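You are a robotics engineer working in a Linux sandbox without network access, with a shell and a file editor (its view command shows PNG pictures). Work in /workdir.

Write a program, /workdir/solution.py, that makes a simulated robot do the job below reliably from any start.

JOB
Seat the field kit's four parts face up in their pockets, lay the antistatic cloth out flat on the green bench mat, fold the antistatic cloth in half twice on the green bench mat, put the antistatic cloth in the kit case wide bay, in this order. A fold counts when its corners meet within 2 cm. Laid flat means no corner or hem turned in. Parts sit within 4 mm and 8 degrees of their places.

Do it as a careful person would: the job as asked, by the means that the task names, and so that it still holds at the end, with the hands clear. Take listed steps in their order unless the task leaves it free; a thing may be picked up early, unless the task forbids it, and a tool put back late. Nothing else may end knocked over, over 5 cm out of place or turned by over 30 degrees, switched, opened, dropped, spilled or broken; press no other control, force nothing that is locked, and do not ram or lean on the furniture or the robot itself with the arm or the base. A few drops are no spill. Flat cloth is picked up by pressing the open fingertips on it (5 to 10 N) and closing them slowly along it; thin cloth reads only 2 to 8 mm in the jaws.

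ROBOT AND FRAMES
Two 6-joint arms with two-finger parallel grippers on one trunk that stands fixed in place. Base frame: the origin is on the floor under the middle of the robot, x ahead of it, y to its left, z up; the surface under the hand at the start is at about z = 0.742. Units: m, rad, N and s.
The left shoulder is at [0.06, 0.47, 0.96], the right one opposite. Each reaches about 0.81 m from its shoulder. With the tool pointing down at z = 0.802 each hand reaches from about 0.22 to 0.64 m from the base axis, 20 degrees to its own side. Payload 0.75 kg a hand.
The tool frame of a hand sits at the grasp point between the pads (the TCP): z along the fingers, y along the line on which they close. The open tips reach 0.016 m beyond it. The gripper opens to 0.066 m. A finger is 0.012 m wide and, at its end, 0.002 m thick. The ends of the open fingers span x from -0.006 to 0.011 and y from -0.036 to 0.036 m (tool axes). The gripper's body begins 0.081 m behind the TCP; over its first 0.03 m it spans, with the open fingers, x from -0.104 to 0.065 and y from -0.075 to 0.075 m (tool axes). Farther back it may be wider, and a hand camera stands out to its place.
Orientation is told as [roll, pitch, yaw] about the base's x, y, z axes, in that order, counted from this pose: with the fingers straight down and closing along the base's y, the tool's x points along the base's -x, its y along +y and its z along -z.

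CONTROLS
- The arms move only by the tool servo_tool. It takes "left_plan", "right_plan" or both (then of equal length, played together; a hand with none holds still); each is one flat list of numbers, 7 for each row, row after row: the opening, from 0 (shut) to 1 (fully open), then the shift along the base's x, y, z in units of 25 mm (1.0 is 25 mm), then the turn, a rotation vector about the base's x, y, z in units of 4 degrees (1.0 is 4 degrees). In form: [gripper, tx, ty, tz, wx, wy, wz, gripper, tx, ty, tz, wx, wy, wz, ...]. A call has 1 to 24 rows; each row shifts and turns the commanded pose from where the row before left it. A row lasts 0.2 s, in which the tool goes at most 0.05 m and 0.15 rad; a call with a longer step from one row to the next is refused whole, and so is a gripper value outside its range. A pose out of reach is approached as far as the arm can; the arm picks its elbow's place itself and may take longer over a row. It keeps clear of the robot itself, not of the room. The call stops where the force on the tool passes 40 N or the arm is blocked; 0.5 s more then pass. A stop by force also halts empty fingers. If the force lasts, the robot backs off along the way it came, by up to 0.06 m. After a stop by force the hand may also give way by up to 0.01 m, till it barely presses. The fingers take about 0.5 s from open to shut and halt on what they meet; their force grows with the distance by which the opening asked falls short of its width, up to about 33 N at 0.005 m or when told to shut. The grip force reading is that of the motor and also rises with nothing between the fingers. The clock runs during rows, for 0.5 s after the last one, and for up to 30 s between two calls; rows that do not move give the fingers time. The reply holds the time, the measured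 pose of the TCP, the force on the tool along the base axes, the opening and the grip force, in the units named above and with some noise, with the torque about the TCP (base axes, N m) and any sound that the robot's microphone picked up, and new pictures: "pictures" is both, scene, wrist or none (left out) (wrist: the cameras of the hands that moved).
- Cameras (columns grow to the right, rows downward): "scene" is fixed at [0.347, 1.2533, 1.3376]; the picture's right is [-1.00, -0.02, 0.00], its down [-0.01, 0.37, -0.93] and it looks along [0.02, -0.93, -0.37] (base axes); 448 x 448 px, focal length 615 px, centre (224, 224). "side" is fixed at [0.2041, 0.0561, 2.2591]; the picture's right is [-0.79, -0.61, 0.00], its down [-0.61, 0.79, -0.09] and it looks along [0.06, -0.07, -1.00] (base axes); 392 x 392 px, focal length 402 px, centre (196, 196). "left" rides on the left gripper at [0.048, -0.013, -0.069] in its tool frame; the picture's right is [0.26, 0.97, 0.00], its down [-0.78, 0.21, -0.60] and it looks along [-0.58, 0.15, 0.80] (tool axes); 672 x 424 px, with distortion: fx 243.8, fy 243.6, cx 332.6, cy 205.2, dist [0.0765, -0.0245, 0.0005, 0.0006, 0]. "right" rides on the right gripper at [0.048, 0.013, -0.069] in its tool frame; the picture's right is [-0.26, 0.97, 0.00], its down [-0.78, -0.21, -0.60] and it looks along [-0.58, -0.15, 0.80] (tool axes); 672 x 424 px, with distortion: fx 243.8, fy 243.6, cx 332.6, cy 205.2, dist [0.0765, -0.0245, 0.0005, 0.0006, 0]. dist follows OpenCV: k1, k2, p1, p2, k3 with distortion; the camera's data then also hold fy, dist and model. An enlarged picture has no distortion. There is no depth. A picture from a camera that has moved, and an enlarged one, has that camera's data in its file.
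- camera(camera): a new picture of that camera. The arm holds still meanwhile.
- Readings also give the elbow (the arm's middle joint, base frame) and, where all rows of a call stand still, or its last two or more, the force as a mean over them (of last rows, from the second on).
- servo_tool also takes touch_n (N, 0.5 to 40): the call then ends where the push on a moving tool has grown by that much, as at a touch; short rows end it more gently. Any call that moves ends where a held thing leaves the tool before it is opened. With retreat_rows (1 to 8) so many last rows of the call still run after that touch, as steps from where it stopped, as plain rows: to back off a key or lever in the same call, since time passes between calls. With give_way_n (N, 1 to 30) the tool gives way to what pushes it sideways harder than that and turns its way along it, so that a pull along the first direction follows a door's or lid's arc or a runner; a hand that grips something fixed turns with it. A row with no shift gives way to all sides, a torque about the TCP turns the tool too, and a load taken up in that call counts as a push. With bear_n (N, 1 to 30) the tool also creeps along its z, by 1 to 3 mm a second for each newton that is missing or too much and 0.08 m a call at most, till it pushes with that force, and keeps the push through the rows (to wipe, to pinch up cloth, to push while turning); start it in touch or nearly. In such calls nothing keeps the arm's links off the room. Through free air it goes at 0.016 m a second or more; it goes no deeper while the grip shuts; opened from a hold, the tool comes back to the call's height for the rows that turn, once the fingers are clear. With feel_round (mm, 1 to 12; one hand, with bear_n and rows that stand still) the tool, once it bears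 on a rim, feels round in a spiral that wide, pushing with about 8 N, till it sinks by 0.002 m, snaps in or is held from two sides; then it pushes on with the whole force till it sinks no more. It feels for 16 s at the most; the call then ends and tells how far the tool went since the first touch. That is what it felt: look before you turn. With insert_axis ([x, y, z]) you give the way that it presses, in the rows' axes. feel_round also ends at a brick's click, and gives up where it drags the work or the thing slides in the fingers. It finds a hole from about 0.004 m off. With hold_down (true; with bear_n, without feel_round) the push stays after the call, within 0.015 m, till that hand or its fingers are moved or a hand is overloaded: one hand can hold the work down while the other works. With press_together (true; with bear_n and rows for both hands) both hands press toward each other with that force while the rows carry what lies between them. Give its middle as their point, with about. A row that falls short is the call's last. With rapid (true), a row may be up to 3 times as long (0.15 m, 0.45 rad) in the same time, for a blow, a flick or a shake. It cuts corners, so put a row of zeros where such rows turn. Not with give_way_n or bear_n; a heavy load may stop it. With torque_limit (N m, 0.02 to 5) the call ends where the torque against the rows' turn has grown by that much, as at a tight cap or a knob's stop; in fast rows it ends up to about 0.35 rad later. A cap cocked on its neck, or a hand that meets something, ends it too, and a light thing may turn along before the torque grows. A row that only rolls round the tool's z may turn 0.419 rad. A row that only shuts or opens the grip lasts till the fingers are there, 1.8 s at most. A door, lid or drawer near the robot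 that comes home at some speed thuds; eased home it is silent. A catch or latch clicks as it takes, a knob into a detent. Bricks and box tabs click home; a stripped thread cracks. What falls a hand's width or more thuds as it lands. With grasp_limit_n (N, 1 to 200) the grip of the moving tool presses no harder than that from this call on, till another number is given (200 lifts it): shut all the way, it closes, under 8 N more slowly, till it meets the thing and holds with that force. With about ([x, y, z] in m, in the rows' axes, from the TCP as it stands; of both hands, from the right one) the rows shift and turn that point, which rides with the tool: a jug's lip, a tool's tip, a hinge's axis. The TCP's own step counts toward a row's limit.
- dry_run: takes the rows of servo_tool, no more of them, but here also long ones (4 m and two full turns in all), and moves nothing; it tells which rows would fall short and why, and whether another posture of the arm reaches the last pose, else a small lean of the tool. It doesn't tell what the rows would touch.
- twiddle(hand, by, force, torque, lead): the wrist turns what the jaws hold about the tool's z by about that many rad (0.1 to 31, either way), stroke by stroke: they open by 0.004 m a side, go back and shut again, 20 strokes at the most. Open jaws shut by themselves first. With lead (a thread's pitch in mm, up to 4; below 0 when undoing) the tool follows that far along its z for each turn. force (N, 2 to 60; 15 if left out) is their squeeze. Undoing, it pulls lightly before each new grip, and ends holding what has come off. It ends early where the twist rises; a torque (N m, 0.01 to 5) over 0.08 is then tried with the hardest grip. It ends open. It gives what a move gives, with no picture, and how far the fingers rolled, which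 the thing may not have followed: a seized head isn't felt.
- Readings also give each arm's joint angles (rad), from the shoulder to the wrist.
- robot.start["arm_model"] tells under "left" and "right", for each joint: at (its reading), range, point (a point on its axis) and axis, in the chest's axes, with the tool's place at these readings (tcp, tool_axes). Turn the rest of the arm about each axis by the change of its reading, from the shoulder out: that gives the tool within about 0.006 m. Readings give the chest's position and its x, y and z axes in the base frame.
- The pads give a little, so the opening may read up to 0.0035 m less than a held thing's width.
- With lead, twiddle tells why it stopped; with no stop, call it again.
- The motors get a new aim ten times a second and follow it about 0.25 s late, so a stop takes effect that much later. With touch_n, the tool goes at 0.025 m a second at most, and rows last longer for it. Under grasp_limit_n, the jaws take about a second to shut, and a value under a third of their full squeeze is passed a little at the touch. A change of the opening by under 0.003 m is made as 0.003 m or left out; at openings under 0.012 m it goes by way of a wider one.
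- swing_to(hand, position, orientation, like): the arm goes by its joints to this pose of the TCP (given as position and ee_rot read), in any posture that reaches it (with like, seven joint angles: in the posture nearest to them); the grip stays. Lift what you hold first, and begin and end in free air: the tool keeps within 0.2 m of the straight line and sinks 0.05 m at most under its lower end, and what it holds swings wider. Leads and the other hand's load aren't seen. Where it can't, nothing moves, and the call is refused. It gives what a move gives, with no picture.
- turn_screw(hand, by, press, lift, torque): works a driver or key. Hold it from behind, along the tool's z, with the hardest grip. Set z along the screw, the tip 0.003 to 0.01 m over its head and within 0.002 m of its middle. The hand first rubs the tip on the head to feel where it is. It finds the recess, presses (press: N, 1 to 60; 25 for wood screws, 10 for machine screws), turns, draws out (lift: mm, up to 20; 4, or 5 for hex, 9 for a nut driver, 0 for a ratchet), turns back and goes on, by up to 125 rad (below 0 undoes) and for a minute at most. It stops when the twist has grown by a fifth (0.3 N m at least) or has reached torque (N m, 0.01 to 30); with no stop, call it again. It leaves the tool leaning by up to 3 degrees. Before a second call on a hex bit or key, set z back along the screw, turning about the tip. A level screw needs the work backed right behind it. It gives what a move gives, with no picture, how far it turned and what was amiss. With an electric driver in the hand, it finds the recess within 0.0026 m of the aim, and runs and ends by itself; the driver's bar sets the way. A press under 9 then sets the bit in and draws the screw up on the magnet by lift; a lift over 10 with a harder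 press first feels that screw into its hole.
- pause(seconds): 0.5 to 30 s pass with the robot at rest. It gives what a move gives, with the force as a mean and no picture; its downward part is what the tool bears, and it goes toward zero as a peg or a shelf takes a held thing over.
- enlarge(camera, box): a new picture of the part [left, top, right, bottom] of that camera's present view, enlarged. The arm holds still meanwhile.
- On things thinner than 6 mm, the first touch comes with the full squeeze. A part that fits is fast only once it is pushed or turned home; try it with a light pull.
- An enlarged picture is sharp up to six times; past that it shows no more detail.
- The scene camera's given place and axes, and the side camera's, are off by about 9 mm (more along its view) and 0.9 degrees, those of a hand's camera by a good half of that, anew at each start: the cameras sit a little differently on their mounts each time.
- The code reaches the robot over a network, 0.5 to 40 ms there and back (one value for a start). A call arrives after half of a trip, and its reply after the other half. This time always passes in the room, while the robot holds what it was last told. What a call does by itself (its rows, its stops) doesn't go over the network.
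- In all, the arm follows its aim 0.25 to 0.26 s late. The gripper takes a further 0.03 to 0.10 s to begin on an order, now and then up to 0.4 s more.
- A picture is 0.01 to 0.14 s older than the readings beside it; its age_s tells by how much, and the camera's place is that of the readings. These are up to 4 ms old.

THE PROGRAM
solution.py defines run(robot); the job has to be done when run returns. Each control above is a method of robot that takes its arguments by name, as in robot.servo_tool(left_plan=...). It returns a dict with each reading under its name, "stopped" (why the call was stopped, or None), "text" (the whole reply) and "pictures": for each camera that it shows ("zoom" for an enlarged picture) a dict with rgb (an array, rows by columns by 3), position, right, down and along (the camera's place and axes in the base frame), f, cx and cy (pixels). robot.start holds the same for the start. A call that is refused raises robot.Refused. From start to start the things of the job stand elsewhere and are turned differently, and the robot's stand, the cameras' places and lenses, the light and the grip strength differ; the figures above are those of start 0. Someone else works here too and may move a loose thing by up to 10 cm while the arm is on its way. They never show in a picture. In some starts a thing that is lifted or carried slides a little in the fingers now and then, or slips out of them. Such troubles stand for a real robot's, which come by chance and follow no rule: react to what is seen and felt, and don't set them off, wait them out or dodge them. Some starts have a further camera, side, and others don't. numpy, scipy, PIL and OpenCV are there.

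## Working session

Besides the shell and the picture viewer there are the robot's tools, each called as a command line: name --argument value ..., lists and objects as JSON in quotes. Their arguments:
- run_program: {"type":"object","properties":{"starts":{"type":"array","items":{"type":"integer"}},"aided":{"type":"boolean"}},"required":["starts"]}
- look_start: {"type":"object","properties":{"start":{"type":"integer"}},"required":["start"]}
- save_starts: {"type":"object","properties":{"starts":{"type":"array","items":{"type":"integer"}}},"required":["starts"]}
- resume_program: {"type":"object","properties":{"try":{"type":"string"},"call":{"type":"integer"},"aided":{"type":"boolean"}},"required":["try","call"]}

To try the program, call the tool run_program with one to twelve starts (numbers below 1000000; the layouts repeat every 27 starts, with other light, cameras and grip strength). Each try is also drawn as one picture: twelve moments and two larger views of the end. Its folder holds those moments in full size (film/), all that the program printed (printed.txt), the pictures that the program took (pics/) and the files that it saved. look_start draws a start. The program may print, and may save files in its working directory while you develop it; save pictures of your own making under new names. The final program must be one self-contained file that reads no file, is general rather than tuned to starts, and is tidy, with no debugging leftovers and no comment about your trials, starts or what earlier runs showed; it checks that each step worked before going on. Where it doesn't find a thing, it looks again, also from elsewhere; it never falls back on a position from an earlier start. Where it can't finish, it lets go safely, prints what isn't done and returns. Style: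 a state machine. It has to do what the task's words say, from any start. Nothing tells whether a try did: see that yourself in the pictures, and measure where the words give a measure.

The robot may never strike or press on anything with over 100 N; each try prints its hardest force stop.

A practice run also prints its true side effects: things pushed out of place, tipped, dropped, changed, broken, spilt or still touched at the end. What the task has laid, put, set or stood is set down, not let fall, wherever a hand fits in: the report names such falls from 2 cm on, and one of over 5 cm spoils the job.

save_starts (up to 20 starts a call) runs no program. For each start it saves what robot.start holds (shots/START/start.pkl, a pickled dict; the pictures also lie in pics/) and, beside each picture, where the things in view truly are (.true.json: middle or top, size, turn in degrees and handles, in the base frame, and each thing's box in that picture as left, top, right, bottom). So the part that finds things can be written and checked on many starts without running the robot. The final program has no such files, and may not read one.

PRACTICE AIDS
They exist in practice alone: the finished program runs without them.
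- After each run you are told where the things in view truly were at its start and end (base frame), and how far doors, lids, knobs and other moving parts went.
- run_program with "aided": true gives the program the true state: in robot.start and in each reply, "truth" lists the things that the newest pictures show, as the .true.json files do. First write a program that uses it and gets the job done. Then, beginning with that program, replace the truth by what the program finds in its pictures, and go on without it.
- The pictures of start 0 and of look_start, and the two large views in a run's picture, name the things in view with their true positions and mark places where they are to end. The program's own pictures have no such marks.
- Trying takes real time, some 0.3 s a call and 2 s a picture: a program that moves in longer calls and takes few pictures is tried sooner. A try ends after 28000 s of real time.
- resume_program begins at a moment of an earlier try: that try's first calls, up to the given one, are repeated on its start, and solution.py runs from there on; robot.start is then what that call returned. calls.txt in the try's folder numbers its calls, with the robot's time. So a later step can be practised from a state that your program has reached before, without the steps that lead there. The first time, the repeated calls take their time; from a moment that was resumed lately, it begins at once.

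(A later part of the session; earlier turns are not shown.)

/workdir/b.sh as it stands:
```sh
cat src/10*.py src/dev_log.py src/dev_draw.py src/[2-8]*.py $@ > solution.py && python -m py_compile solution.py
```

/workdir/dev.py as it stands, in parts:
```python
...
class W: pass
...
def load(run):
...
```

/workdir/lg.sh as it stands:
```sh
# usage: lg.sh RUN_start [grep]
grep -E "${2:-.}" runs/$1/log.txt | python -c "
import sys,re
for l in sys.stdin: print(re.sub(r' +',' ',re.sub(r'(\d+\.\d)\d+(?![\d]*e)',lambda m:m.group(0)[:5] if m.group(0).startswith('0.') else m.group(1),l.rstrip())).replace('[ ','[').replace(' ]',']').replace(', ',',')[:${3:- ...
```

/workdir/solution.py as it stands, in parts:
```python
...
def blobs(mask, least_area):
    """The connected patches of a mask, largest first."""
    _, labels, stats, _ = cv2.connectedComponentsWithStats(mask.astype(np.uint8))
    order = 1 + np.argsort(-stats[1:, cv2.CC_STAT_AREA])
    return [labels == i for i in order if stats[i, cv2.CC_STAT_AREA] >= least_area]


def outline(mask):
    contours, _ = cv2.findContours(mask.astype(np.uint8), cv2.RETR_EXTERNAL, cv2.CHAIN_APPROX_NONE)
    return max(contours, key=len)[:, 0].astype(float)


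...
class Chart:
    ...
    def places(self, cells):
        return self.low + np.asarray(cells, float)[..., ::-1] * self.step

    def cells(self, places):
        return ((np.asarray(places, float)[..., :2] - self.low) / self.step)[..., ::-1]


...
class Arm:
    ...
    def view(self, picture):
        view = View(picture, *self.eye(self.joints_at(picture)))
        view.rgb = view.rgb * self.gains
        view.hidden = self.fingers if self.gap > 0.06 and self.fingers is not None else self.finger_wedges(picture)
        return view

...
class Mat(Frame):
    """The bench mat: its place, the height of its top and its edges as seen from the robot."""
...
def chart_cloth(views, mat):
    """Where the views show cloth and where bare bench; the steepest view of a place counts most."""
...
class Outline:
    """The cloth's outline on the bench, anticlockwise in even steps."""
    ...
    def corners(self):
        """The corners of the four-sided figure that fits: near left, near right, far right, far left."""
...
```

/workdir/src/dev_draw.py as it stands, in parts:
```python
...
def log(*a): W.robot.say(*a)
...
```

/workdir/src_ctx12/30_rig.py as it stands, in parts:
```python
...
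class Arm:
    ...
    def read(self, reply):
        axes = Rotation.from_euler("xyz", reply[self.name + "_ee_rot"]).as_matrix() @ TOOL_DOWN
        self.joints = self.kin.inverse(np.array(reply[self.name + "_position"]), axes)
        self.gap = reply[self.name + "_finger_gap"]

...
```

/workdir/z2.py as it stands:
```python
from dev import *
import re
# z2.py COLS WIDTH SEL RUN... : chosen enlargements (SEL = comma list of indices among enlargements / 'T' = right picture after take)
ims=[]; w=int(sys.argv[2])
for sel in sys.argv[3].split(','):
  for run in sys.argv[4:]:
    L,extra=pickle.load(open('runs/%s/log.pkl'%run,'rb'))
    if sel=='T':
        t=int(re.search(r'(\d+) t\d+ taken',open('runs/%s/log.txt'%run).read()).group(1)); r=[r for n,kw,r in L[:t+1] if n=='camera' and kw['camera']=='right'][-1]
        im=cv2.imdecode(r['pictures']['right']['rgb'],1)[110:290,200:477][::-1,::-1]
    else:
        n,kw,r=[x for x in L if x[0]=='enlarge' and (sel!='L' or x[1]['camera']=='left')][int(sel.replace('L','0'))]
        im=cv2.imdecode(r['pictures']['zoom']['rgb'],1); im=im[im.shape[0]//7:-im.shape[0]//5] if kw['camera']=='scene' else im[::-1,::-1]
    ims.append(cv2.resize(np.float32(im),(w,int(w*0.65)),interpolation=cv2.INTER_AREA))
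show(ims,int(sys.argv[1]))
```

run_program --starts '[3,12,8,9,6,16,17,19,20,1,4,11]' --aided true

```text
start 3: the program ran to its end; ended at 787 s after 643 calls; force stops 0; side effects: none; picture: runs/075_start3/film.png
truly, at the start (base frame, m): strap tester middle [0.332, 0.181, 0.757], turned -105.0 degrees; earthing block middle [0.329, 0.248, 0.759], turned -81.0 degrees; fuse pack middle [0.368, 0.352, 0.757], turned 118.0 degrees; cord reel middle [0.264, 0.06, 0.756], turned -126.0 degrees; antistatic cloth middle [0.443, -0.589, 0.759], its own corners [[0.342, -0.54, 0.741], [0.464, -0.523, 0.741], [0.484, -0.696, 0.741], [0.372, -0.681, 0.741]], 25% lying open; green bench mat top [0.501, -0.19, 0.742], turned -90.0 degrees; kit case wide bay top [0.565, 0.172, 0.744], turned -90.0 degrees; kit case middle [0.528, 0.172, 0.753], turned -180.0 degrees
truly, at the end (base frame, m): strap tester middle [0.332, 0.181, 0.757], turned -105.0 degrees; earthing block middle [0.329, 0.248, 0.759], turned -81.0 degrees; fuse pack middle [0.368, 0.352, 0.757], turned 118.0 degrees; cord reel middle [0.264, 0.06, 0.756], turned -126.0 degrees; antistatic cloth middle [0.498, -0.067, 0.747], its own corners [[0.456, -0.169, 0.751], [0.433, -0.166, 0.748], [0.454, -0.179, 0.743], [0.434, -0.163, 0.746]], 26% lying open; green bench mat top [0.501, -0.19, 0.742], turned -90.0 degrees; kit case wide bay top [0.565, 0.172, 0.744], turned -90.0 degrees; red tape gun middle [0.484, 0.495, 0.769], turned 8.0 degrees; shipping carton back bottom flap middle [0.336, 0.735, 0.751], turned to 0.0 degrees (shut 90.0, open 0.0); shipping carton back wall middle [0.425, 0.735, 0.751], turned to 178.0 degrees (shut 90.0, open 0.0)
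truly, parts that move: shipping carton right bottom flap turns from 90 (shut) to 0 (open) degrees: -0 at the start, -0 to -0 on the way, -0 at the end; shipping carton back bottom flap turns from 90 (shut) to 0 (open) degrees: 0 at the start, 0 to 0 on the way, 0 at the end; shipping carton right wall turns from 90 (shut) to 0 (open) degrees: 2 at the start, 2 to 2 on the way, 2 at the end; shipping carton back wall turns from 90 (shut) to 0 (open) degrees: 178 at the start, 178 to 178 on the way, 178 at the end
stow: the packet can't be taken up
stow: the packet can't be taken up
stow: the packet can't be taken up
not done: stowing it
787 h2 d3 k4 d4 h9 b9 h9 b9 h9 F1:[15, 29] E:[5, 8] F2:25/25 BR:26/26 s2 s2 s2

start 12: the program ran to its end; ended at 594 s after 495 calls; force stops 0; side effects: none; picture: runs/075_start12/film.png
truly, at the start (base frame, m): strap tester middle [0.32, 0.197, 0.757], turned -82.0 degrees; earthing block middle [0.335, 0.269, 0.759], turned -113.0 degrees; fuse pack middle [0.312, 0.35, 0.757], turned -10.0 degrees; cord reel middle [0.311, 0.121, 0.756], turned -88.0 degrees; antistatic cloth middle [0.438, -0.51, 0.757], its own corners [[0.334, -0.463, 0.741], [0.451, -0.44, 0.741], [0.491, -0.614, 0.741], [0.452, -0.535, 0.778]], 24% lying open; green bench mat top [0.501, -0.14, 0.742], turned -90.0 degrees; kit case wide bay top [0.565, 0.222, 0.744], turned -90.0 degrees; kit case middle [0.528, 0.222, 0.753], turned -180.0 degrees
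truly, at the end (base frame, m): strap tester middle [0.32, 0.197, 0.757], turned -82.0 degrees; earthing block middle [0.335, 0.269, 0.759], turned -113.0 degrees; fuse pack middle [0.312, 0.35, 0.757], turned -10.0 degrees; cord reel middle [0.311, 0.121, 0.756], turned -88.0 degrees; antistatic cloth middle [0.564, 0.209, 0.754], its own corners [[0.484, 0.125, 0.748], [0.486, 0.138, 0.758], [0.472, 0.142, 0.748], [0.482, 0.127, 0.749]], 24% lying open; green bench mat top [0.501, -0.14, 0.742], turned -90.0 degrees; kit case wide bay top [0.565, 0.222, 0.744], turned -90.0 degrees; red tape gun middle [0.484, 0.545, 0.769], turned 8.0 degrees; shipping carton right wall middle [0.425, 0.755, 0.744], turned to 2.0 degrees (shut 90.0, open 0.0)
truly, parts that move: shipping carton right bottom flap turns from 90 (shut) to 0 (open) degrees: -0 at the start, -0 to -0 on the way, -0 at the end; shipping carton back bottom flap turns from 90 (shut) to 0 (open) degrees: 0 at the start, 0 to 0 on the way, 0 at the end; shipping carton right wall turns from 90 (shut) to 0 (open) degrees: 2 at the start, 2 to 2 on the way, 2 at the end
done
594 h2 d3 d3 h9 b9 F1:[4, 4] E:[2, 2] F2:13/17 BR:15/19 ST:21/21

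start 8: the program ran to its end; ended at 904 s after 753 calls; force stops 1, the hardest at 46 N; side effects: none; picture: runs/075_start8/film.png
truly, at the start (base frame, m): strap tester middle [0.319, 0.242, 0.757], turned -68.0 degrees; earthing block middle [0.305, 0.331, 0.759], turned 131.0 degrees; fuse pack middle [0.354, 0.471, 0.757], turned 96.0 degrees; cord reel middle [0.298, 0.161, 0.756], turned 58.0 degrees; antistatic cloth middle [0.493, -0.432, 0.758], its own corners [[0.383, -0.421, 0.741], [0.474, -0.371, 0.743], [0.561, -0.511, 0.741], [0.467, -0.517, 0.763]], 25% lying open; green bench mat top [0.5, -0.09, 0.742], turned -90.0 degrees; kit case wide bay top [0.565, 0.272, 0.744], turned -90.0 degrees; kit case middle [0.528, 0.272, 0.753], turned -180.0 degrees
truly, at the end (base frame, m): strap tester middle [0.319, 0.242, 0.757], turned -68.0 degrees; earthing block middle [0.305, 0.331, 0.759], turned 131.0 degrees; fuse pack middle [0.354, 0.471, 0.757], turned 96.0 degrees; cord reel middle [0.298, 0.161, 0.756], turned 58.0 degrees; antistatic cloth middle [0.581, 0.255, 0.749], its own corners [[0.519, 0.171, 0.759], [0.544, 0.199, 0.749], [0.526, 0.163, 0.774], [0.528, 0.169, 0.773]], 27% lying open; green bench mat top [0.5, -0.09, 0.742], turned -90.0 degrees; kit case wide bay top [0.565, 0.272, 0.744], turned -90.0 degrees; red tape gun middle [0.484, 0.595, 0.769], turned 8.0 degrees
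truly, parts that move: shipping carton right bottom flap turns from 90 (shut) to 0 (open) degrees: -0 at the start, -0 to -0 on the way, -0 at the end
spread: the cloth slipped out of a hand
stow: the packet can't be taken up
stow: the packet can't be taken up
not done: stowing it
904 h2 d3 d3 k4 h7 h1 d3 d3 s4 h5 h9 b9 F1:[11, 34] E:[16, 31] F2:49/49 BR:51/51 ST:40/47 s2 s2

start 9: the program ran to its end; ended at 466 s after 405 calls; force stops 0; side effects: none; picture: runs/075_start9/film.png
truly, at the start (base frame, m): strap tester middle [0.321, 0.417, 0.757], turned 47.0 degrees; earthing block middle [0.328, 0.279, 0.759], turned -89.0 degrees; fuse pack middle [0.3, 0.185, 0.757], turned 32.0 degrees; cord reel middle [0.316, 0.122, 0.756], turned -90.0 degrees; antistatic cloth middle [0.504, -0.512, 0.76], its own corners [[0.387, -0.538, 0.741], [0.475, -0.454, 0.741], [0.59, -0.57, 0.741], [0.527, -0.661, 0.741]], 30% lying open; green bench mat top [0.5, -0.14, 0.742], turned -90.0 degrees; kit case wide bay top [0.565, 0.222, 0.744], turned -90.0 degrees; kit case middle [0.528, 0.222, 0.753], turned -180.0 degrees
truly, at the end (base frame, m): strap tester middle [0.321, 0.417, 0.757], turned 47.0 degrees; earthing block middle [0.328, 0.279, 0.759], turned -89.0 degrees; fuse pack middle [0.3, 0.185, 0.757], turned 32.0 degrees; cord reel middle [0.316, 0.122, 0.756], turned -90.0 degrees; antistatic cloth middle [0.59, 0.203, 0.75], its own corners [[0.542, 0.112, 0.781], [0.541, 0.126, 0.765], [0.535, 0.117, 0.762], [0.541, 0.114, 0.782]], 26% lying open; green bench mat top [0.5, -0.14, 0.742], turned -90.0 degrees; kit case wide bay top [0.565, 0.222, 0.744], turned -90.0 degrees; red tape gun middle [0.484, 0.545, 0.769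], turned 8.0 degrees; shipping carton back bottom flap middle [0.337, 0.785, 0.751], turned to 0.0 degrees (shut 90.0, open 0.0); shipping carton right wall middle [0.425, 0.755, 0.744], turned to 2.0 degrees (shut 90.0, open 0.0)
truly, parts that move: shipping carton right bottom flap turns from 90 (shut) to 0 (open) degrees: -0 at the start, -0 to -0 on the way, -0 at the end; shipping carton back bottom flap turns from 90 (shut) to 0 (open) degrees: 0 at the start, 0 to 0 on the way, 0 at the end; shipping carton right wall turns from 90 (shut) to 0 (open) degrees: 2 at the start, 2 to 2 on the way, 2 at the end
stow: the packet can't be taken up
stow: the packet can't be taken up
not done: stowing it
466 h2 d4 h9 F1:[6, 7] E:[4, 5] F2:11/20 BR:12/21 ST:14/21 s2 s2

start 6: the program ran to its end; ended at 539 s after 461 calls; force stops 0; side effects: none; picture: runs/075_start6/film.png
truly, at the start (base frame, m): strap tester middle [0.332, 0.243, 0.757], turned -79.0 degrees; earthing block middle [0.342, 0.456, 0.759], turned -86.0 degrees; fuse pack middle [0.33, 0.336, 0.757], turned 78.0 degrees; cord reel middle [0.292, 0.161, 0.756], turned -112.0 degrees; antistatic cloth middle [0.527, -0.446, 0.757], its own corners [[0.412, -0.397, 0.741], [0.543, -0.384, 0.741], [0.57, -0.532, 0.741], [0.463, -0.55, 0.743]], 29% lying open; green bench mat top [0.5, -0.09, 0.742], turned -90.0 degrees; kit case wide bay top [0.565, 0.272, 0.744], turned -90.0 degrees; kit case middle [0.528, 0.272, 0.753], turned -180.0 degrees
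truly, at the end (base frame, m): strap tester middle [0.332, 0.243, 0.757], turned -79.0 degrees; earthing block middle [0.342, 0.456, 0.759], turned -86.0 degrees; fuse pack middle [0.33, 0.336, 0.757], turned 78.0 degrees; cord reel middle [0.292, 0.161, 0.756], turned -112.0 degrees; antistatic cloth middle [0.566, 0.263, 0.748], its own corners [[0.496, 0.165, 0.745], [0.505, 0.173, 0.757], [0.492, 0.174, 0.749], [0.497, 0.164, 0.746]], 26% lying open; green bench mat top [0.5, -0.09, 0.742], turned -90.0 degrees; kit case wide bay top [0.565, 0.272, 0.744], turned -90.0 degrees; red tape gun middle [0.484, 0.595, 0.769], turned 8.0 degrees
done
539 h2 d4 h9 b9 F1:[4, 6] E:[1, 2] F2:16/19 BR:18/21 ST:13/17

start 16: the program ran to its end; ended at 568 s after 464 calls; force stops 0; side effects: none; picture: runs/075_start16/film.png
truly, at the start (base frame, m): strap tester middle [0.347, 0.232, 0.757], turned -86.0 degrees; earthing block middle [0.361, 0.359, 0.759], turned -35.0 degrees; fuse pack middle [0.368, 0.448, 0.757], turned 132.0 degrees; cord reel middle [0.357, 0.157, 0.756], turned -164.0 degrees; antistatic cloth middle [0.479, -0.503, 0.758], its own corners [[0.369, -0.473, 0.741], [0.478, -0.444, 0.741], [0.548, -0.602, 0.741], [0.445, -0.567, 0.751]], 27% lying open; green bench mat top [0.551, -0.09, 0.742], turned -90.0 degrees; kit case wide bay top [0.615, 0.272, 0.744], turned -90.0 degrees; kit case middle [0.578, 0.272, 0.753], turned -180.0 degrees
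truly, at the end (base frame, m): strap tester middle [0.347, 0.232, 0.757], turned -86.0 degrees; earthing block middle [0.361, 0.359, 0.759], turned -35.0 degrees; fuse pack middle [0.368, 0.448, 0.757], turned 132.0 degrees; cord reel middle [0.357, 0.157, 0.756], turned -164.0 degrees; antistatic cloth middle [0.624, 0.26, 0.749], its own corners [[0.557, 0.168, 0.75], [0.555, 0.167, 0.752], [0.562, 0.164, 0.756], [0.559, 0.163, 0.751]], 25% lying open; green bench mat top [0.551, -0.09, 0.742], turned -90.0 degrees; kit case wide bay top [0.615, 0.272, 0.744], turned -90.0 degrees; red tape gun middle [0.534, 0.595, 0.769], turned 8.0 degrees
done
568 h2 d4 h9 b9 h9 F1:[27, 30] E:[3, 11] F2:8/14 BR:12/14 ST:8/9

start 17: the program ran to its end; ended at 756 s after 613 calls; force stops 1, the hardest at 46 N; side effects: none; picture: runs/075_start17/film.png
truly, at the start (base frame, m): strap tester middle [0.313, 0.3, 0.757], turned -85.0 degrees; earthing block middle [0.413, 0.451, 0.759], turned -77.0 degrees; fuse pack middle [0.301, 0.373, 0.757], turned -8.0 degrees; cord reel middle [0.312, 0.185, 0.756], turned -99.0 degrees; antistatic cloth middle [0.45, -0.503, 0.758], its own corners [[0.319, -0.489, 0.741], [0.443, -0.444, 0.741], [0.526, -0.598, 0.741], [0.433, -0.604, 0.741]], 27% lying open; green bench mat top [0.5, -0.09, 0.742], turned -90.0 degrees; kit case wide bay top [0.565, 0.272, 0.744], turned -90.0 degrees; kit case middle [0.528, 0.272, 0.753], turned -180.0 degrees
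truly, at the end (base frame, m): strap tester middle [0.313, 0.3, 0.757], turned -85.0 degrees; earthing block middle [0.413, 0.451, 0.759], turned -77.0 degrees; fuse pack middle [0.301, 0.373, 0.757], turned -8.0 degrees; cord reel middle [0.312, 0.189, 0.756], turned -99.0 degrees; antistatic cloth middle [0.416, -0.144, 0.751], its own corners [[0.411, 0.108, 0.761], [0.417, -0.223, 0.75], [0.365, -0.338, 0.746], [0.376, -0.211, 0.745]], 37% lying open; green bench mat top [0.5, -0.09, 0.742], turned -90.0 degrees; kit case wide bay top [0.565, 0.272, 0.744], turned -90.0 degrees; red tape gun middle [0.484, 0.595, 0.769], turned 8.0 degrees
spread: the cloth slipped out of a hand
not done: laying the cloth flat, folding it once, folding it again, stowing it
756 h2 d4 k6 h1 d3 k5 h9 b9 F1:[4, 5] E:[0, 2] F2:15/23 BR:17/24 u2 d3

start 19: the program ran to its end; ended at 535 s after 473 calls; force stops 1, the hardest at 40 N; side effects: none; picture: runs/075_start19/film.png
truly, at the start (base frame, m): strap tester middle [0.308, 0.267, 0.757], turned 107.0 degrees; earthing block middle [0.325, 0.346, 0.759], turned 73.0 degrees; fuse pack middle [0.438, 0.433, 0.757], turned 172.0 degrees; cord reel middle [0.303, 0.174, 0.756], turned -107.0 degrees; antistatic cloth middle [0.487, -0.506, 0.758], its own corners [[0.384, -0.493, 0.741], [0.492, -0.459, 0.741], [0.542, -0.602, 0.741], [0.462, -0.61, 0.741]], 25% lying open; green bench mat top [0.5, -0.09, 0.742], turned -90.0 degrees; kit case wide bay top [0.565, 0.272, 0.744], turned -90.0 degrees; kit case middle [0.528, 0.272, 0.753], turned -180.0 degrees
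truly, at the end (base frame, m): strap tester middle [0.308, 0.267, 0.757], turned 107.0 degrees; earthing block middle [0.325, 0.346, 0.759], turned 73.0 degrees; fuse pack middle [0.438, 0.433, 0.757], turned 172.0 degrees; cord reel middle [0.303, 0.174, 0.756], turned -107.0 degrees; antistatic cloth middle [0.562, 0.27, 0.751], its own corners [[0.483, 0.181, 0.745], [0.481, 0.185, 0.746], [0.477, 0.198, 0.748], [0.486, 0.186, 0.75]], 25% lying open; green bench mat top [0.5, -0.09, 0.742], turned -90.0 degrees; kit case wide bay top [0.565, 0.272, 0.744], turned -90.0 degrees; red tape gun middle [0.484, 0.595, 0.769], turned 8.0 degrees
done
535 h2 d3 k5 h9 h9 F1:[19, 33] E:[3, 4] F2:15/15 BR:15/15 ST:18/18

start 20: the program ran to its end; ended at 968 s after 804 calls; force stops 1, the hardest at 40 N; side effects: none; picture: runs/075_start20/film.png
truly, at the start (base frame, m): strap tester middle [0.322, 0.195, 0.757], turned -92.0 degrees; earthing block middle [0.295, 0.272, 0.759], turned -55.0 degrees; fuse pack middle [0.299, 0.373, 0.757], turned 107.0 degrees; cord reel middle [0.297, 0.135, 0.756], turned -95.0 degrees; antistatic cloth middle [0.451, -0.492, 0.757], its own corners [[0.338, -0.521, 0.741], [0.443, -0.442, 0.741], [0.536, -0.563, 0.741], [0.442, -0.655, 0.741]], 32% lying open; green bench mat top [0.5, -0.14, 0.742], turned -90.0 degrees; kit case wide bay top [0.565, 0.222, 0.744], turned -90.0 degrees; kit case middle [0.528, 0.222, 0.753], turned -180.0 degrees
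truly, at the end (base frame, m): strap tester middle [0.322, 0.195, 0.757], turned -92.0 degrees; earthing block middle [0.295, 0.272, 0.759], turned -55.0 degrees; fuse pack middle [0.299, 0.373, 0.757], turned 107.0 degrees; cord reel middle [0.297, 0.135, 0.756], turned -95.0 degrees; antistatic cloth middle [0.581, 0.219, 0.749], its own corners [[0.532, 0.119, 0.754], [0.505, 0.132, 0.751], [0.52, 0.119, 0.745], [0.512, 0.124, 0.756]], 26% lying open; green bench mat top [0.5, -0.14, 0.742], turned -90.0 degrees; kit case wide bay top [0.565, 0.222, 0.744], turned -90.0 degrees; red tape gun middle [0.484, 0.545, 0.769], turned 8.0 degrees; shipping carton back bottom flap middle [0.337, 0.785, 0.751], turned to 0.0 degrees (shut 90.0, open 0.0); shipping carton right wall middle [0.425, 0.755, 0.744], turned to 2.0 degrees (shut 90.0, open 0.0)
truly, parts that move: shipping carton right bottom flap turns from 90 (shut) to 0 (open) degrees: -0 at the start, -0 to -0 on the way, -0 at the end; shipping carton back bottom flap turns from 90 (shut) to 0 (open) degrees: 0 at the start, 0 to 0 on the way, 0 at the end; shipping carton right wall turns from 90 (shut) to 0 (open) degrees: 2 at the start, 2 to 2 on the way, 2 at the end
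spread: the cloth slipped out of a hand
stow: the packet can't be taken up
stow: the packet can't be taken up
not done: stowing it
968 h3 d3 d3 k6 h1 d2 d4 h9 b9 h9 h9 F1:[11, 17] E:[4, 4] F2:28/29 BR:30/30 ST:30/30 s2 s2

start 1: the program ran to its end; ended at 576 s after 482 calls; force stops 0; side effects: none; picture: runs/075_start1/film.png
truly, at the start (base frame, m): strap tester middle [0.32, 0.3, 0.757], turned -81.0 degrees; earthing block middle [0.301, 0.394, 0.759], turned -101.0 degrees; fuse pack middle [0.426, 0.458, 0.757], turned -155.0 degrees; cord reel middle [0.305, 0.181, 0.756], turned -57.0 degrees; antistatic cloth middle [0.409, -0.445, 0.758], its own corners [[0.301, -0.461, 0.741], [0.378, -0.381, 0.741], [0.504, -0.503, 0.741], [0.391, -0.55, 0.741]], 28% lying open; green bench mat top [0.5, -0.09, 0.742], turned -90.0 degrees; kit case wide bay top [0.565, 0.272, 0.744], turned -90.0 degrees; kit case middle [0.528, 0.272, 0.753], turned -180.0 degrees
truly, at the end (base frame, m): strap tester middle [0.32, 0.3, 0.757], turned -81.0 degrees; earthing block middle [0.301, 0.394, 0.759], turned -101.0 degrees; fuse pack middle [0.426, 0.458, 0.757], turned -155.0 degrees; cord reel middle [0.305, 0.181, 0.756], turned -57.0 degrees; antistatic cloth middle [0.572, 0.265, 0.748], its own corners [[0.508, 0.169, 0.748], [0.506, 0.168, 0.745], [0.513, 0.169, 0.754], [0.509, 0.164, 0.754]], 26% lying open; green bench mat top [0.5, -0.09, 0.742], turned -90.0 degrees; kit case wide bay top [0.565, 0.272, 0.744], turned -90.0 degrees; red tape gun middle [0.484, 0.595, 0.769], turned 8.0 degrees; kit case middle [0.528, 0.272, 0.753], turned -180.0 degrees
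done
576 h2 d3 k6 h9 b9 F1:[36, 70] E:[12, 14] F2:10/12 BR:9/12 ST:7/11

start 4: the program ran to its end; ended at 717 s after 605 calls; force stops 0; side effects: none; picture: runs/075_start4/film.png
truly, at the start (base frame, m): strap tester middle [0.316, 0.225, 0.757], turned 111.0 degrees; earthing block middle [0.443, 0.462, 0.759], turned -124.0 degrees; fuse pack middle [0.331, 0.481, 0.757], turned 179.0 degrees; cord reel middle [0.303, 0.305, 0.756], turned 123.0 degrees; antistatic cloth middle [0.511, -0.452, 0.757], its own corners [[0.38, -0.437, 0.741], [0.513, -0.388, 0.741], [0.569, -0.545, 0.741], [0.492, -0.563, 0.741]], 27% lying open; green bench mat top [0.5, -0.09, 0.742], turned -90.0 degrees; kit case wide bay top [0.565, 0.272, 0.744], turned -90.0 degrees; kit case middle [0.528, 0.272, 0.753], turned -180.0 degrees
truly, at the end (base frame, m): strap tester middle [0.316, 0.225, 0.757], turned 111.0 degrees; earthing block middle [0.443, 0.462, 0.759], turned -124.0 degrees; fuse pack middle [0.331, 0.481, 0.757], turned 179.0 degrees; cord reel middle [0.303, 0.305, 0.756], turned 123.0 degrees; antistatic cloth middle [0.405, -0.149, 0.75], its own corners [[0.413, 0.089, 0.76], [0.429, -0.216, 0.763], [0.458, -0.369, 0.741], [0.444, -0.238, 0.754]], 33% lying open; green bench mat top [0.5, -0.09, 0.742], turned -90.0 degrees; kit case wide bay top [0.565, 0.272, 0.744], turned -90.0 degrees; red tape gun middle [0.484, 0.595, 0.769], turned 8.0 degrees
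not done: laying the cloth flat, folding it once, folding it again, stowing it
717 h2 d4 h9 b9 F1:[14, 19] E:[3, 6] F2:9/12 BR:14/16 ST:19/22 ST:23/25 ST:48/48 d2 d3

start 11: the program ran to its end; ended at 728 s after 606 calls; force stops 0; side effects: none; picture: runs/075_start11/film.png
truly, at the start (base frame, m): strap tester middle [0.33, 0.26, 0.757], turned -84.0 degrees; earthing block middle [0.341, 0.45, 0.759], turned -131.0 degrees; fuse pack middle [0.316, 0.361, 0.757], turned -65.0 degrees; cord reel middle [0.305, 0.181, 0.756], turned 57.0 degrees; antistatic cloth middle [0.458, -0.533, 0.76], its own corners [[0.358, -0.523, 0.741], [0.457, -0.471, 0.741], [0.497, -0.631, 0.741], [0.423, -0.649, 0.764]], 28% lying open; green bench mat top [0.5, -0.09, 0.742], turned -90.0 degrees; kit case wide bay top [0.565, 0.272, 0.744], turned -90.0 degrees; kit case middle [0.528, 0.272, 0.753], turned -180.0 degrees
truly, at the end (base frame, m): strap tester middle [0.33, 0.26, 0.757], turned -84.0 degrees; earthing block middle [0.341, 0.45, 0.759], turned -131.0 degrees; fuse pack middle [0.316, 0.361, 0.757], turned -65.0 degrees; cord reel middle [0.305, 0.181, 0.756], turned 57.0 degrees; antistatic cloth middle [0.574, 0.261, 0.748], its own corners [[0.512, 0.166, 0.756], [0.506, 0.168, 0.755], [0.51, 0.164, 0.755], [0.512, 0.163, 0.754]], 26% lying open; green bench mat top [0.5, -0.09, 0.742], turned -90.0 degrees; kit case wide bay top [0.565, 0.272, 0.744], turned -90.0 degrees; red tape gun middle [0.484, 0.595, 0.769], turned 8.0 degrees
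done
728 h2 d3 k3 d4 k6 h9 b9 F1:[7, 14] E:[1, 6] F2:8/8 BR:8/8 ST:8/8
```

```bash
cd /workdir; python fo.py 075 3 8 20; for s in 3 17; do sh lg.sh 075_start$s 'RES BR|round|slip|no pose|TROUBLE|STOP' 170|head -8; done; python - <<'E'
import cv2,numpy as np,re
cols=[]
for s in (3,12,8,9,6,16,17,19,20,1,4,11):
    L=open(f'runs/075_start{s}/log.txt').read(); col=[]
    for t,(a,b) in (('BR',(60,290)),('ST',(0,230))):
        m=re.search(r'SEEN (\d+) %s'%t,L)
        im=cv2.imread(f'runs/075_start{s}/m{int(m.group(1)):02d}.png') if m else np.zeros((360,510,3),np.uint8)
        col.append(cv2.resize(im[40:290,0:250],(128,128),interpolation=cv2.INTER_AREA))
    cols.append(np.vstack(col))
cv2.imwrite('v/a.png',np.hstack(cols))
E
python z2.py 6 260 -1 075_start{12,8,9,6,16,19,20,1,11}; cp v/a.png v/b.png;  python z2.py 6 260 L 075_start{3,8,20,12,6,19}
```

```text
== 3
flat z [1 1 1 1] held [-0.0027,-0.0163][-0.0055,0.0162]
  see l[0,4] r[25,0] true L[14,5] z4,4 R[28,-6] z1,5
    rub l [10 -1] [8 0] dz-12  see l[16,0] r[28,3] true L[10,1] z4,4 R[30,0] z1,5
    rub l [-9  0] [-9  0] dz-13    rub r [-23  -1] [-24  -1] dz-14
  see l[0,0] r[6,4] true L[-7,3] z4,3 R[5,0] z1,3
  over 0.004
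  taken [16, -3, 21] z 19  open [-21,-13,4] [-5,3,9] [-14,-19,16]  F2 [-21,-13,1] [-4,3,6] [-13,-17,10]
  BR [20,-16,1] [-1,-3,6] [22,-6,9]
== 8
flat z [1 7 7 4] held [0.0009,-0.0162][-0.0001,0.0172]
  see l[0,5] r[2,2] true L[2,11] z3,11 R[-20,-27] z4,9
    rub l [10  0] [10 -2] dz-12    rub r [10  0] [9 2] dz-14
  see l[8,6] r[6,2] true L[10,13] z5,11 R[-14,-28] z3,13
  over 0.009
  taken [-22, -13, 23] z 10  open [8,-9,13] [9,-7,16] [33,-36,8]  F2 [6,-7,12] [8,-6,12] [33,-36,8]
  BR [3,10,12] [2,12,12] [19,47,8]
  ST [2,6,31] [-7,8,17] [18,36,7]
== 20
flat z [1 1 2 1] held [-0.0025,-0.0137][-0.0007,0.0192]
  see l[16,0] r[15,0] true L[10,-4] z12,4 R[17,2] z4,1
    rub l [-11   3] [-12   4] dz-12    rub r [-10   1] [-11   1] dz-14
  see l[4,0] r[0,0] true L[-3,-3] z6,10 R[3,2] z-1,1
  over 0.015
  taken [4, -2, 12] z 30  open [-19,-12,1] [-15,-4,13] [-18,-21,12]  F2 [-19,-12,1] [-15,-4,12] [-19,-21,10]
  BR [18,-16,1] [11,-12,15] [28,-12,10]
  ST [15,-13,3] [7,-8,14] [27,-13,12]
174 t211 STOP stopped in row 1 (right hand): the held thing left the tool; the commanded pose is now the measured one
228 t283 STOP stopped in row 1 (right hand): the held thing left the tool; the commanded pose is now the measured one
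251 t317 STOP stopped in row 1 (right hand): the held thing left the tool; the commanded pose is now the measured one
314 t400 STOP stopped in row 1 (right hand): the held thing left the tool; the commanded pose is now the measured one
318 t405 STOP stopped in row 2 (left hand): the held thing left the tool; the commanded pose is now the measured one
371 t473 STOP stopped in row 1 (right hand): the held thing left the tool; the commanded pose is now the measured one
497 t618 STOP stopped in row 1 (right hand): the held thing left the tool; the commanded pose is now the measured one
576 t708 slip 1.0
60 t58 STOP stopped in row 1 (right hand): the held thing left the tool; the commanded pose is now the measured one
62 t60 STOP stopped in row 2 (right hand): the held thing left the tool; the commanded pose is now the measured one
104 t116 STOP stopped in row 1 (right hand): the held thing left the tool; the commanded pose is now the measured one
136 t161 STOP stopped in row 1 (right hand): the held thing left the tool; the commanded pose is now the measured one
145 t176 TROUBLE the cloth slipped out of a hand
149 t187 STOP stopped in row 19 (left hand): the force on the tool passed its limit at 46 N (the readings are from after the stop); the commanded pose is now the measured
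226 t277 STOP stopped in row 1 (left hand): the held thing left the tool; the commanded pose is now the measured one
253 t310 STOP stopped in row 1 (left hand): the held thing left the tool; the commanded pose is now the measured one
```

View /workdir/v/b.png

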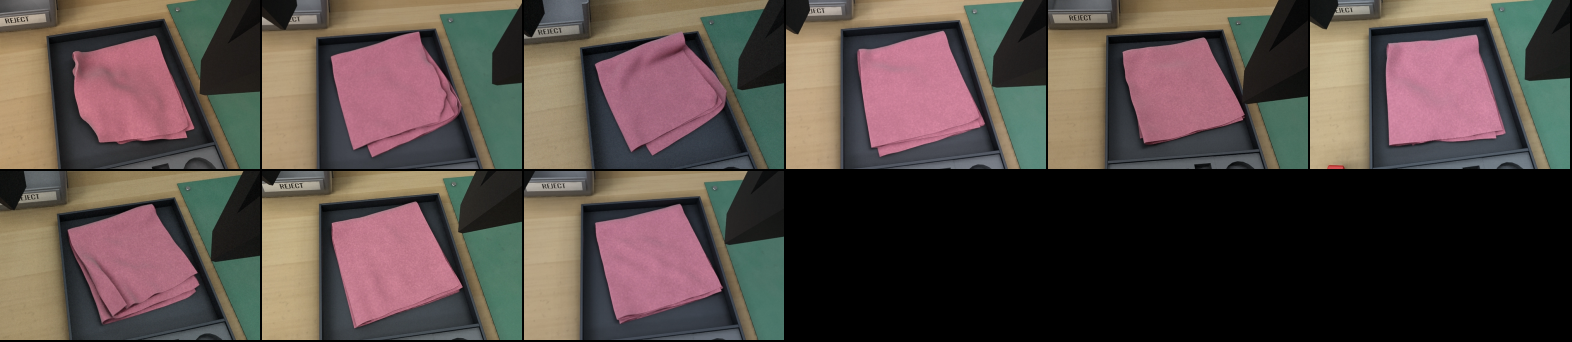

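View /workdir/v/a.png

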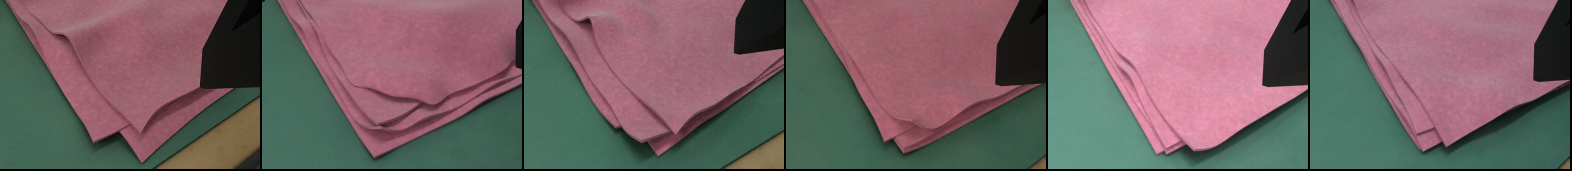

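```bash
cd /workdir; cat > f3.py <<'E'
import sys,re,numpy as np
def Ks(l): 
    m=re.search(r'\[\[.*?\]\]',l); return np.array(eval(m.group(0))) if m else None
for st in sys.argv[2:]:
    out=[]; took=False
    for l in open('runs/%s_start%s/log.txt'%(sys.argv[1],st)):
        w=l.split()
        if len(w)<3: continue
        nums=lambda i:np.array(re.findall(r'\[([^\[\]]*)\]',l)[i].split(),float)
        if w[2]=='SEEN': flat=Ks(l)
        if w[2]=='held':
            near=np.argsort(flat[:,0]); order=[max(near[2:],key=lambda i:flat[i,1]),max(near[:2],key=lambda i:flat[i,1]),min(near[2:],key=lambda i:flat[i,1]),min(near[:2],key=lambda i:flat[i,1])]
        f=lambda a:str(np.round(a).astype(int).tolist()).replace(' ','')
        if w[2]=='taken': k0=Ks(l)[order]; took=True; out.append('L'+f(k0[1]-k0[0]))
        if w[2]=='layers' and took: 
            k=Ks(l)[order]
            if took is True: out.append('tow LB%s LT%s RT%s -> L%s seen%s'%(f((k-k0)[0,:2]),f((k-k0)[1,:2]),f((k-k0)[3,:2]),f(k[1]-k[0]),f(nums(0)))); took=2
            else: out.append('after%s'%f(nums(0))+' '.join(f(q-k[0]) for q in k[[1,3,2]])); took=False
        if w[2]=='open': k=Ks(l)[order]; out.append('open L'+f(k[1]-k[0]))
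    print(st,*out)
E
python f3.py 075 3 12 8 9 6 16 17 19 20 1 4 11; for s in 3 17; do sh lg.sh 075_start$s 'RES BR|round|no pose|TROUBLE' 170|tail -5; done;  sh lg.sh 075_start4 'RES ST|bay' 170
```

```text
3 L[-10,-4,-3] tow LB[-6,-13] LT[-16,-22] RT[-10,-24] -> L[-20,-13,-2] seen[-10,-8,-10,0] open L[-21,-13,-1] after[-4,-5,8,12][-21,-13,-2] [-4,3,3] [-13,-17,7]
12 L[2,0,1] tow LB[-30,-82] LT[-30,-82] RT[-33,-90] -> L[2,0,1] seen[0,-7,5,-7] open L[1,0,2] after[-2,-1,2,6][1,0,2] [8,6,1] [5,-7,12]
8 L[10,-13,6] tow LB[-38,-118] LT[-38,-117] RT[-44,-123] -> L[10,-12,6] seen[2,-10,11,-4] open L[8,-9,10] after[-4,-3,7,6][6,-7,9] [8,-6,9] [33,-36,5]
9 L[3,4,3] tow LB[-28,-70] LT[-30,-75] RT[-32,-78] -> L[1,-1,3] seen[1,-5,4,-5] open L[0,0,2] after[-2,0,2,9][0,0,2] [2,-2,4] [6,-9,17]
6 L[0,-3,2] tow LB[-35,-125] LT[-37,-127] RT[-44,-130] -> L[-2,-5,1] seen[9,-5,14,-2] open L[-2,-4,1] after[-8,-1,-8,11][-2,-4,1] [-1,-4,4] [-10,-13,9]
16 L[10,-4,13] tow LB[-51,-126] LT[-52,-127] RT[-56,-136] -> L[9,-5,13] seen[6,-8,12,-8] open L[5,-4,7] after[-2,1,2,8][5,-3,5] [4,-2,7] [0,-8,12]
17 L[0,0,2] tow LB[-36,-115] LT[-36,-117] RT[-44,-126] -> L[0,-2,2] seen[6,-8,9,-8] open L[-4,-2,0] after[-2,0,6,13][-4,-1,0] [5,-3,9] [9,-9,17]
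19 L[3,0,2] tow LB[-48,-123] LT[-49,-124] RT[-62,-137] -> L[2,-1,2] seen[7,-16,14,-14] open L[0,-1,2] after[-4,0,-4,14][-2,0,1] [5,-1,5] [-8,-9,4]
20 L[-7,-2,0] tow LB[-18,-63] LT[-32,-72] RT[-17,-73] -> L[-21,-11,-7] seen[-11,-8,-11,1] open L[-19,-12,-4] after[0,-4,3,0][-19,-12,-3] [-15,-4,8] [-19,-21,6]
1 L[6,6,7] tow LB[-39,-128] LT[-48,-134] RT[-39,-134] -> L[-3,0,7] seen[-1,-5,-1,-2] open L[-3,0,2] after[-3,-2,6,2][-3,0,2] [-10,-1,6] [-3,-6,7]
4 L[3,-1,2] tow LB[-45,-122] LT[-46,-125] RT[-42,-127] -> L[2,-4,2] seen[4,-6,7,-6] open L[-1,-2,1] after[-2,1,4,14][-1,-2,1] [0,-8,5] [-2,-9,7]
11 L[-6,2,6] tow LB[-39,-115] LT[-38,-118] RT[-46,-127] -> L[-5,-1,7] seen[6,-10,6,-10] open L[-6,-1,3] after[-2,0,6,10][-6,-1,3] [1,2,3] [0,-5,6]
596 t731 TROUBLE the packet can't be taken up
609 t745 no pose
612 t749 TROUBLE the packet can't be taken up
625 t763 no pose
628 t767 TROUBLE the packet can't be taken up
145 t176 TROUBLE the cloth slipped out of a hand
518 t639 round [[406,-153,1],[407,-153,3],[409,-143,8],[413,-137,19]] [0.542 -0.005] 0.888
530 t650 RES BR [[406,-153,1],[407,-154,3],[408,-144,9],[413,-138,18]] [[424,-91],[396,-159],[586,-158],[577,42]] 0.19
334 t388 bay? 0.432
378 t442 bay? 0.352
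428 t504 RES ST [[530,152,40],[528,154,40],[523,167,28],[522,169,28]] [[470,315],[526,140],[703,189],[645,361]] 0.275
431 t505 bay? 0.019
475 t556 RES ST [[583,245,3],[580,247,3],[578,267,10],[575,267,12]] [[483,377],[615,224],[741,231],[649,385]] 0.19
518 t607 RES ST [[368,-41,1],[359,-44,1],[326,-31,1],[321,-52,1]] [[281,-41],[345,-117],[480,-89],[383,33]] 0.138
```

```bash
cd /workdir; grep -n "^CASE\|^BAY\|^MAT_\|^PARTS\|^BENCH" -A0 src/*.py | cut -c1-200; cat > t2.py <<'E'
import numpy as np
d=lambda a:np.array([np.cos(a),np.sin(a)])
def sim(pts,th,L):
    worst=0
    for p,q in zip(pts,pts[1:]):
        v=q-p; n=int(np.linalg.norm(v)/0.002)+1; ph=np.arctan2(v[1],v[0])
        for _ in range(n): worst=max(worst,abs(ph-th)); th+=np.sin(ph-th)*np.linalg.norm(v)/n/L
    return round(np.degrees(th)),round(np.degrees(worst))
for by,s in ((0.272,(0.545,0.0)),(0.222,(0.545,0.0)),(0.272,(0.57,0.03)),(0.222,(0.56,0.015)),(0.172,(0.535,-0.03))):
  for bx in (0.565,0.615)[:1+(by==0.272)]:
    s=np.array(s); g=np.array([bx,by])+0.1*d(np.pi/4)
    old=[s,s+0.09*d(1.0),g-0.09*d(np.pi/4),g]
    print(bx,by,s,'old',[sim(old,0.88,L) for L in (0.15,0.19)],end=' new ')
    for a,b in ((0.13,0.5),(0.15,0.5),(0.15,0.35)):
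        v2=g-a*d(b); v1=s+0.04*d(1.4)
        print([sim([s,v1,v2-0.05*d(1.3),v2,g],0.88,L) for L in (0.15,0.19)],end=' ')
    print()
E
python t2.py; for s in 12 8 9 6 16 19 20 1 4 11; do sh lg.sh 075_start$s 'RES ST' 200 | head -1 | python -c "
import sys,re,numpy as np
l=sys.stdin.read(); c=np.array(eval(re.findall(r'\[\[.*?\]\]',l)[1])); v=c[3]-c[1]; print($s,round(np.degrees(np.arctan2(v[1],v[0]))),c.mean(0),end=' | ')"; done; python - <<'E'
import cv2,numpy as np,re
def m(s,t,last=0):
    L=open(f'runs/075_start{s}/log.txt').read(); L=L[:L.index(' held [')] if last else L; k=re.findall(r'SEEN (\d+) %s'%t,L)[-last]; return cv2.imread(f'runs/075_start{s}/m{int(k):02d}.png')[30:330,10:330]
cv2.imwrite('v/a.png',np.hstack([m(8,'',1),m(17,'F2'),m(17,'BR'),m(12,'BR'),m(3,'BR')]))
E
```

```text
src/20_camera.py:5:MAT_TINT = np.array([-0.38, -0.14])
--
src/40_survey.py:5:BENCH_HEIGHT = 0.742
src/40_survey.py:6:MAT_HALF = np.array([0.228, 0.218])
src/40_survey.py:7:MAT_THICKNESS = 0.002
--
src/42_kit.py:7:BAY_FLOOR = 0.004
src/42_kit.py:8:BAY_CENTRE = np.array([0.037, 0.0])
src/42_kit.py:9:BAY_HALF = 0.108
--
src/42_kit.py:121:CASE = Solid((0.3, 0.228, 0.026), 0.0)
src/42_kit.py:122:PARTS = [Part("fuse pack", (0.05, 0.022, 0.034), (1.1, -0.2), (-0.1112, -0.024), np.pi),
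0.565 0.272 [0.545 0.   ] old [(67, 43), (68, 43)] new [(54, 57), (58, 54)] [(52, 59), (56, 56)] [(49, 70), (53, 67)] 
0.615 0.272 [0.545 0.   ] old [(62, 30), (62, 29)] new [(50, 49), (53, 47)] [(49, 52), (52, 49)] [(45, 62), (49, 60)] 
0.565 0.222 [0.545 0.   ] old [(65, 44), (65, 45)] new [(53, 55), (56, 52)] [(52, 58), (55, 59)] [(48, 69), (52, 65)] 
0.565 0.272 [0.57 0.03] old [(70, 51), (70, 52)] new [(56, 60), (59, 57)] [(54, 63), (58, 63)] [(51, 73), (55, 70)] 
0.615 0.272 [0.57 0.03] old [(63, 35), (63, 36)] new [(52, 52), (55, 49)] [(50, 54), (53, 51)] [(46, 65), (51, 62)] 
0.565 0.222 [0.56  0.015] old [(67, 51), (67, 52)] new [(54, 57), (57, 59)] [(53, 66), (56, 67)] [(49, 71), (54, 67)] 
0.565 0.172 [ 0.535 -0.03 ] old [(63, 41), (63, 42)] new [(52, 52), (55, 49)] [(50, 57), (53, 58)] [(47, 66), (51, 63)] 
12 47 [566.25 214.5 ] | 8 59 [589.5  255.75] | 9 62 [593.75 197.25] | 6 55 [572.25 264.5 ] | 16 54 [633.75 261.5 ] | 19 45 [566. 272.] | 20 57 [588.25 216.5 ] | 1 58 [575.5  274.75] | 4 62 [586.   251.25] | 11 55 [584.25 260.75] | 
```

View /workdir/v/a.png

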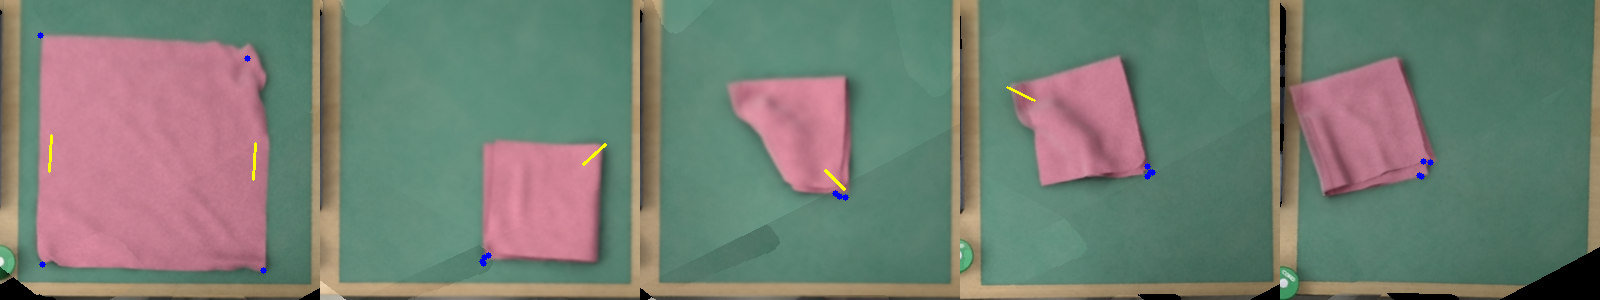

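```bash
cd /workdir; for s in 3 12 8 9 6 16 17 19 20 1 4 11; do echo -n "$s:$(grep ' slip ' runs/075_start$s/log.txt | awk '{print $4}' | head -1)/$(sh lg.sh 075_start$s 'RES F2' | head -1 | sed 's/.*F2 \[\[\([0-9]*\).*/\1/') "; done; echo; sed -n '/^def load/,/^def /p' dev.py | head -30; cat > fl.py <<'E'
from dev import *
import re,glob,solution as S
from solution import *
out=[]
for d in sorted(glob.glob('runs/07[025]_start*')):
    run=d[5:]; T=open(d+'/log.txt').read(); hits=re.findall(r'(\d+) t\d+ SEEN \d+ \w+ (0\.9\d|1\.0\d) (\S+) (\[\[.*?\]\])',T)
    if not hits: continue
    L,rig,V,extra=load(run); mat=Mat(*extra['mat'])
    for call,cov,op,K in hits:
        cams=[(kw['camera'],r) for n,kw,r in L[:int(call)+1] if n=='camera'][-3:]; views=[]
        for c,r in cams:
            a=rig.left if c=='left' else rig.right; a.gap=0.066; p=dict(r['pictures'][c]); 
            if p['rgb'].ndim<3: p['rgb']=cv2.imdecode(p['rgb'],1)
            views.append(a.view(p))
        chart,cloth,_=chart_cloth(views,mat); sh=Outline(chart.places(outline(blobs(cloth,3000)[0])))
        out.append((run,int(call),sh.points,np.array(eval(K)),float(op),S.W.im.copy(),chart.cells(sh.corners())))
pickle.dump(out,open('flats.pkl','wb')); print(len(out))
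E
sh b.sh; python fl.py
```

```text
3:1.04/283 12:1.12/304 8:1.14/319 9:1.08/305 6:1.14/313 16:1.36/361 17:1.18/311 19:1.12/313 20:1.06/288 1:1.06/291 4:1.1/308 11:1.14/313 
def load(run):
    L,extra=pickle.load(open(glob.glob(f'/workdir/runs/{run}')[0]+'/log.pkl','rb'))
    for n,kw,r in L:
        for p in r['pictures'].values(): p['rgb']=cv2.imdecode(p['rgb'],1)
    st=L[0][2]
    if 'arm_model' not in st or 'left' not in st['pictures'] or 'right' not in st['pictures']: st=pickle.load(open('/workdir/shots/%s/start.pkl'%run.split('start')[1],'rb'))
    rig=Rig(FakeRobot(st))
    for a in rig.arms:
        if extra and a.name in extra: a.offsets,a.mount,a.gains=extra[a.name][:3]; a.fingers=(list(extra[a.name])+[None])[3]
    V={}
    for i,(n,kw,r) in enumerate(L):
        if 'left_position' in r: [a.read(r) for a in rig.arms]
        if n in('camera','enlarge') and kw['camera'] in('left','right'):
            a=getattr(rig,kw['camera']); V[i]=a.view(list(r['pictures'].values())[0]); V[i].pose=a.pose(); V[i].gap=a.gap; V[i].arm=a.name; V[i].truth={t['name']:t for t in r.get('truth') or []}
    return L,rig,V,extra
def ortho(v,x0,x1,y0,y1,z,res):
81
```

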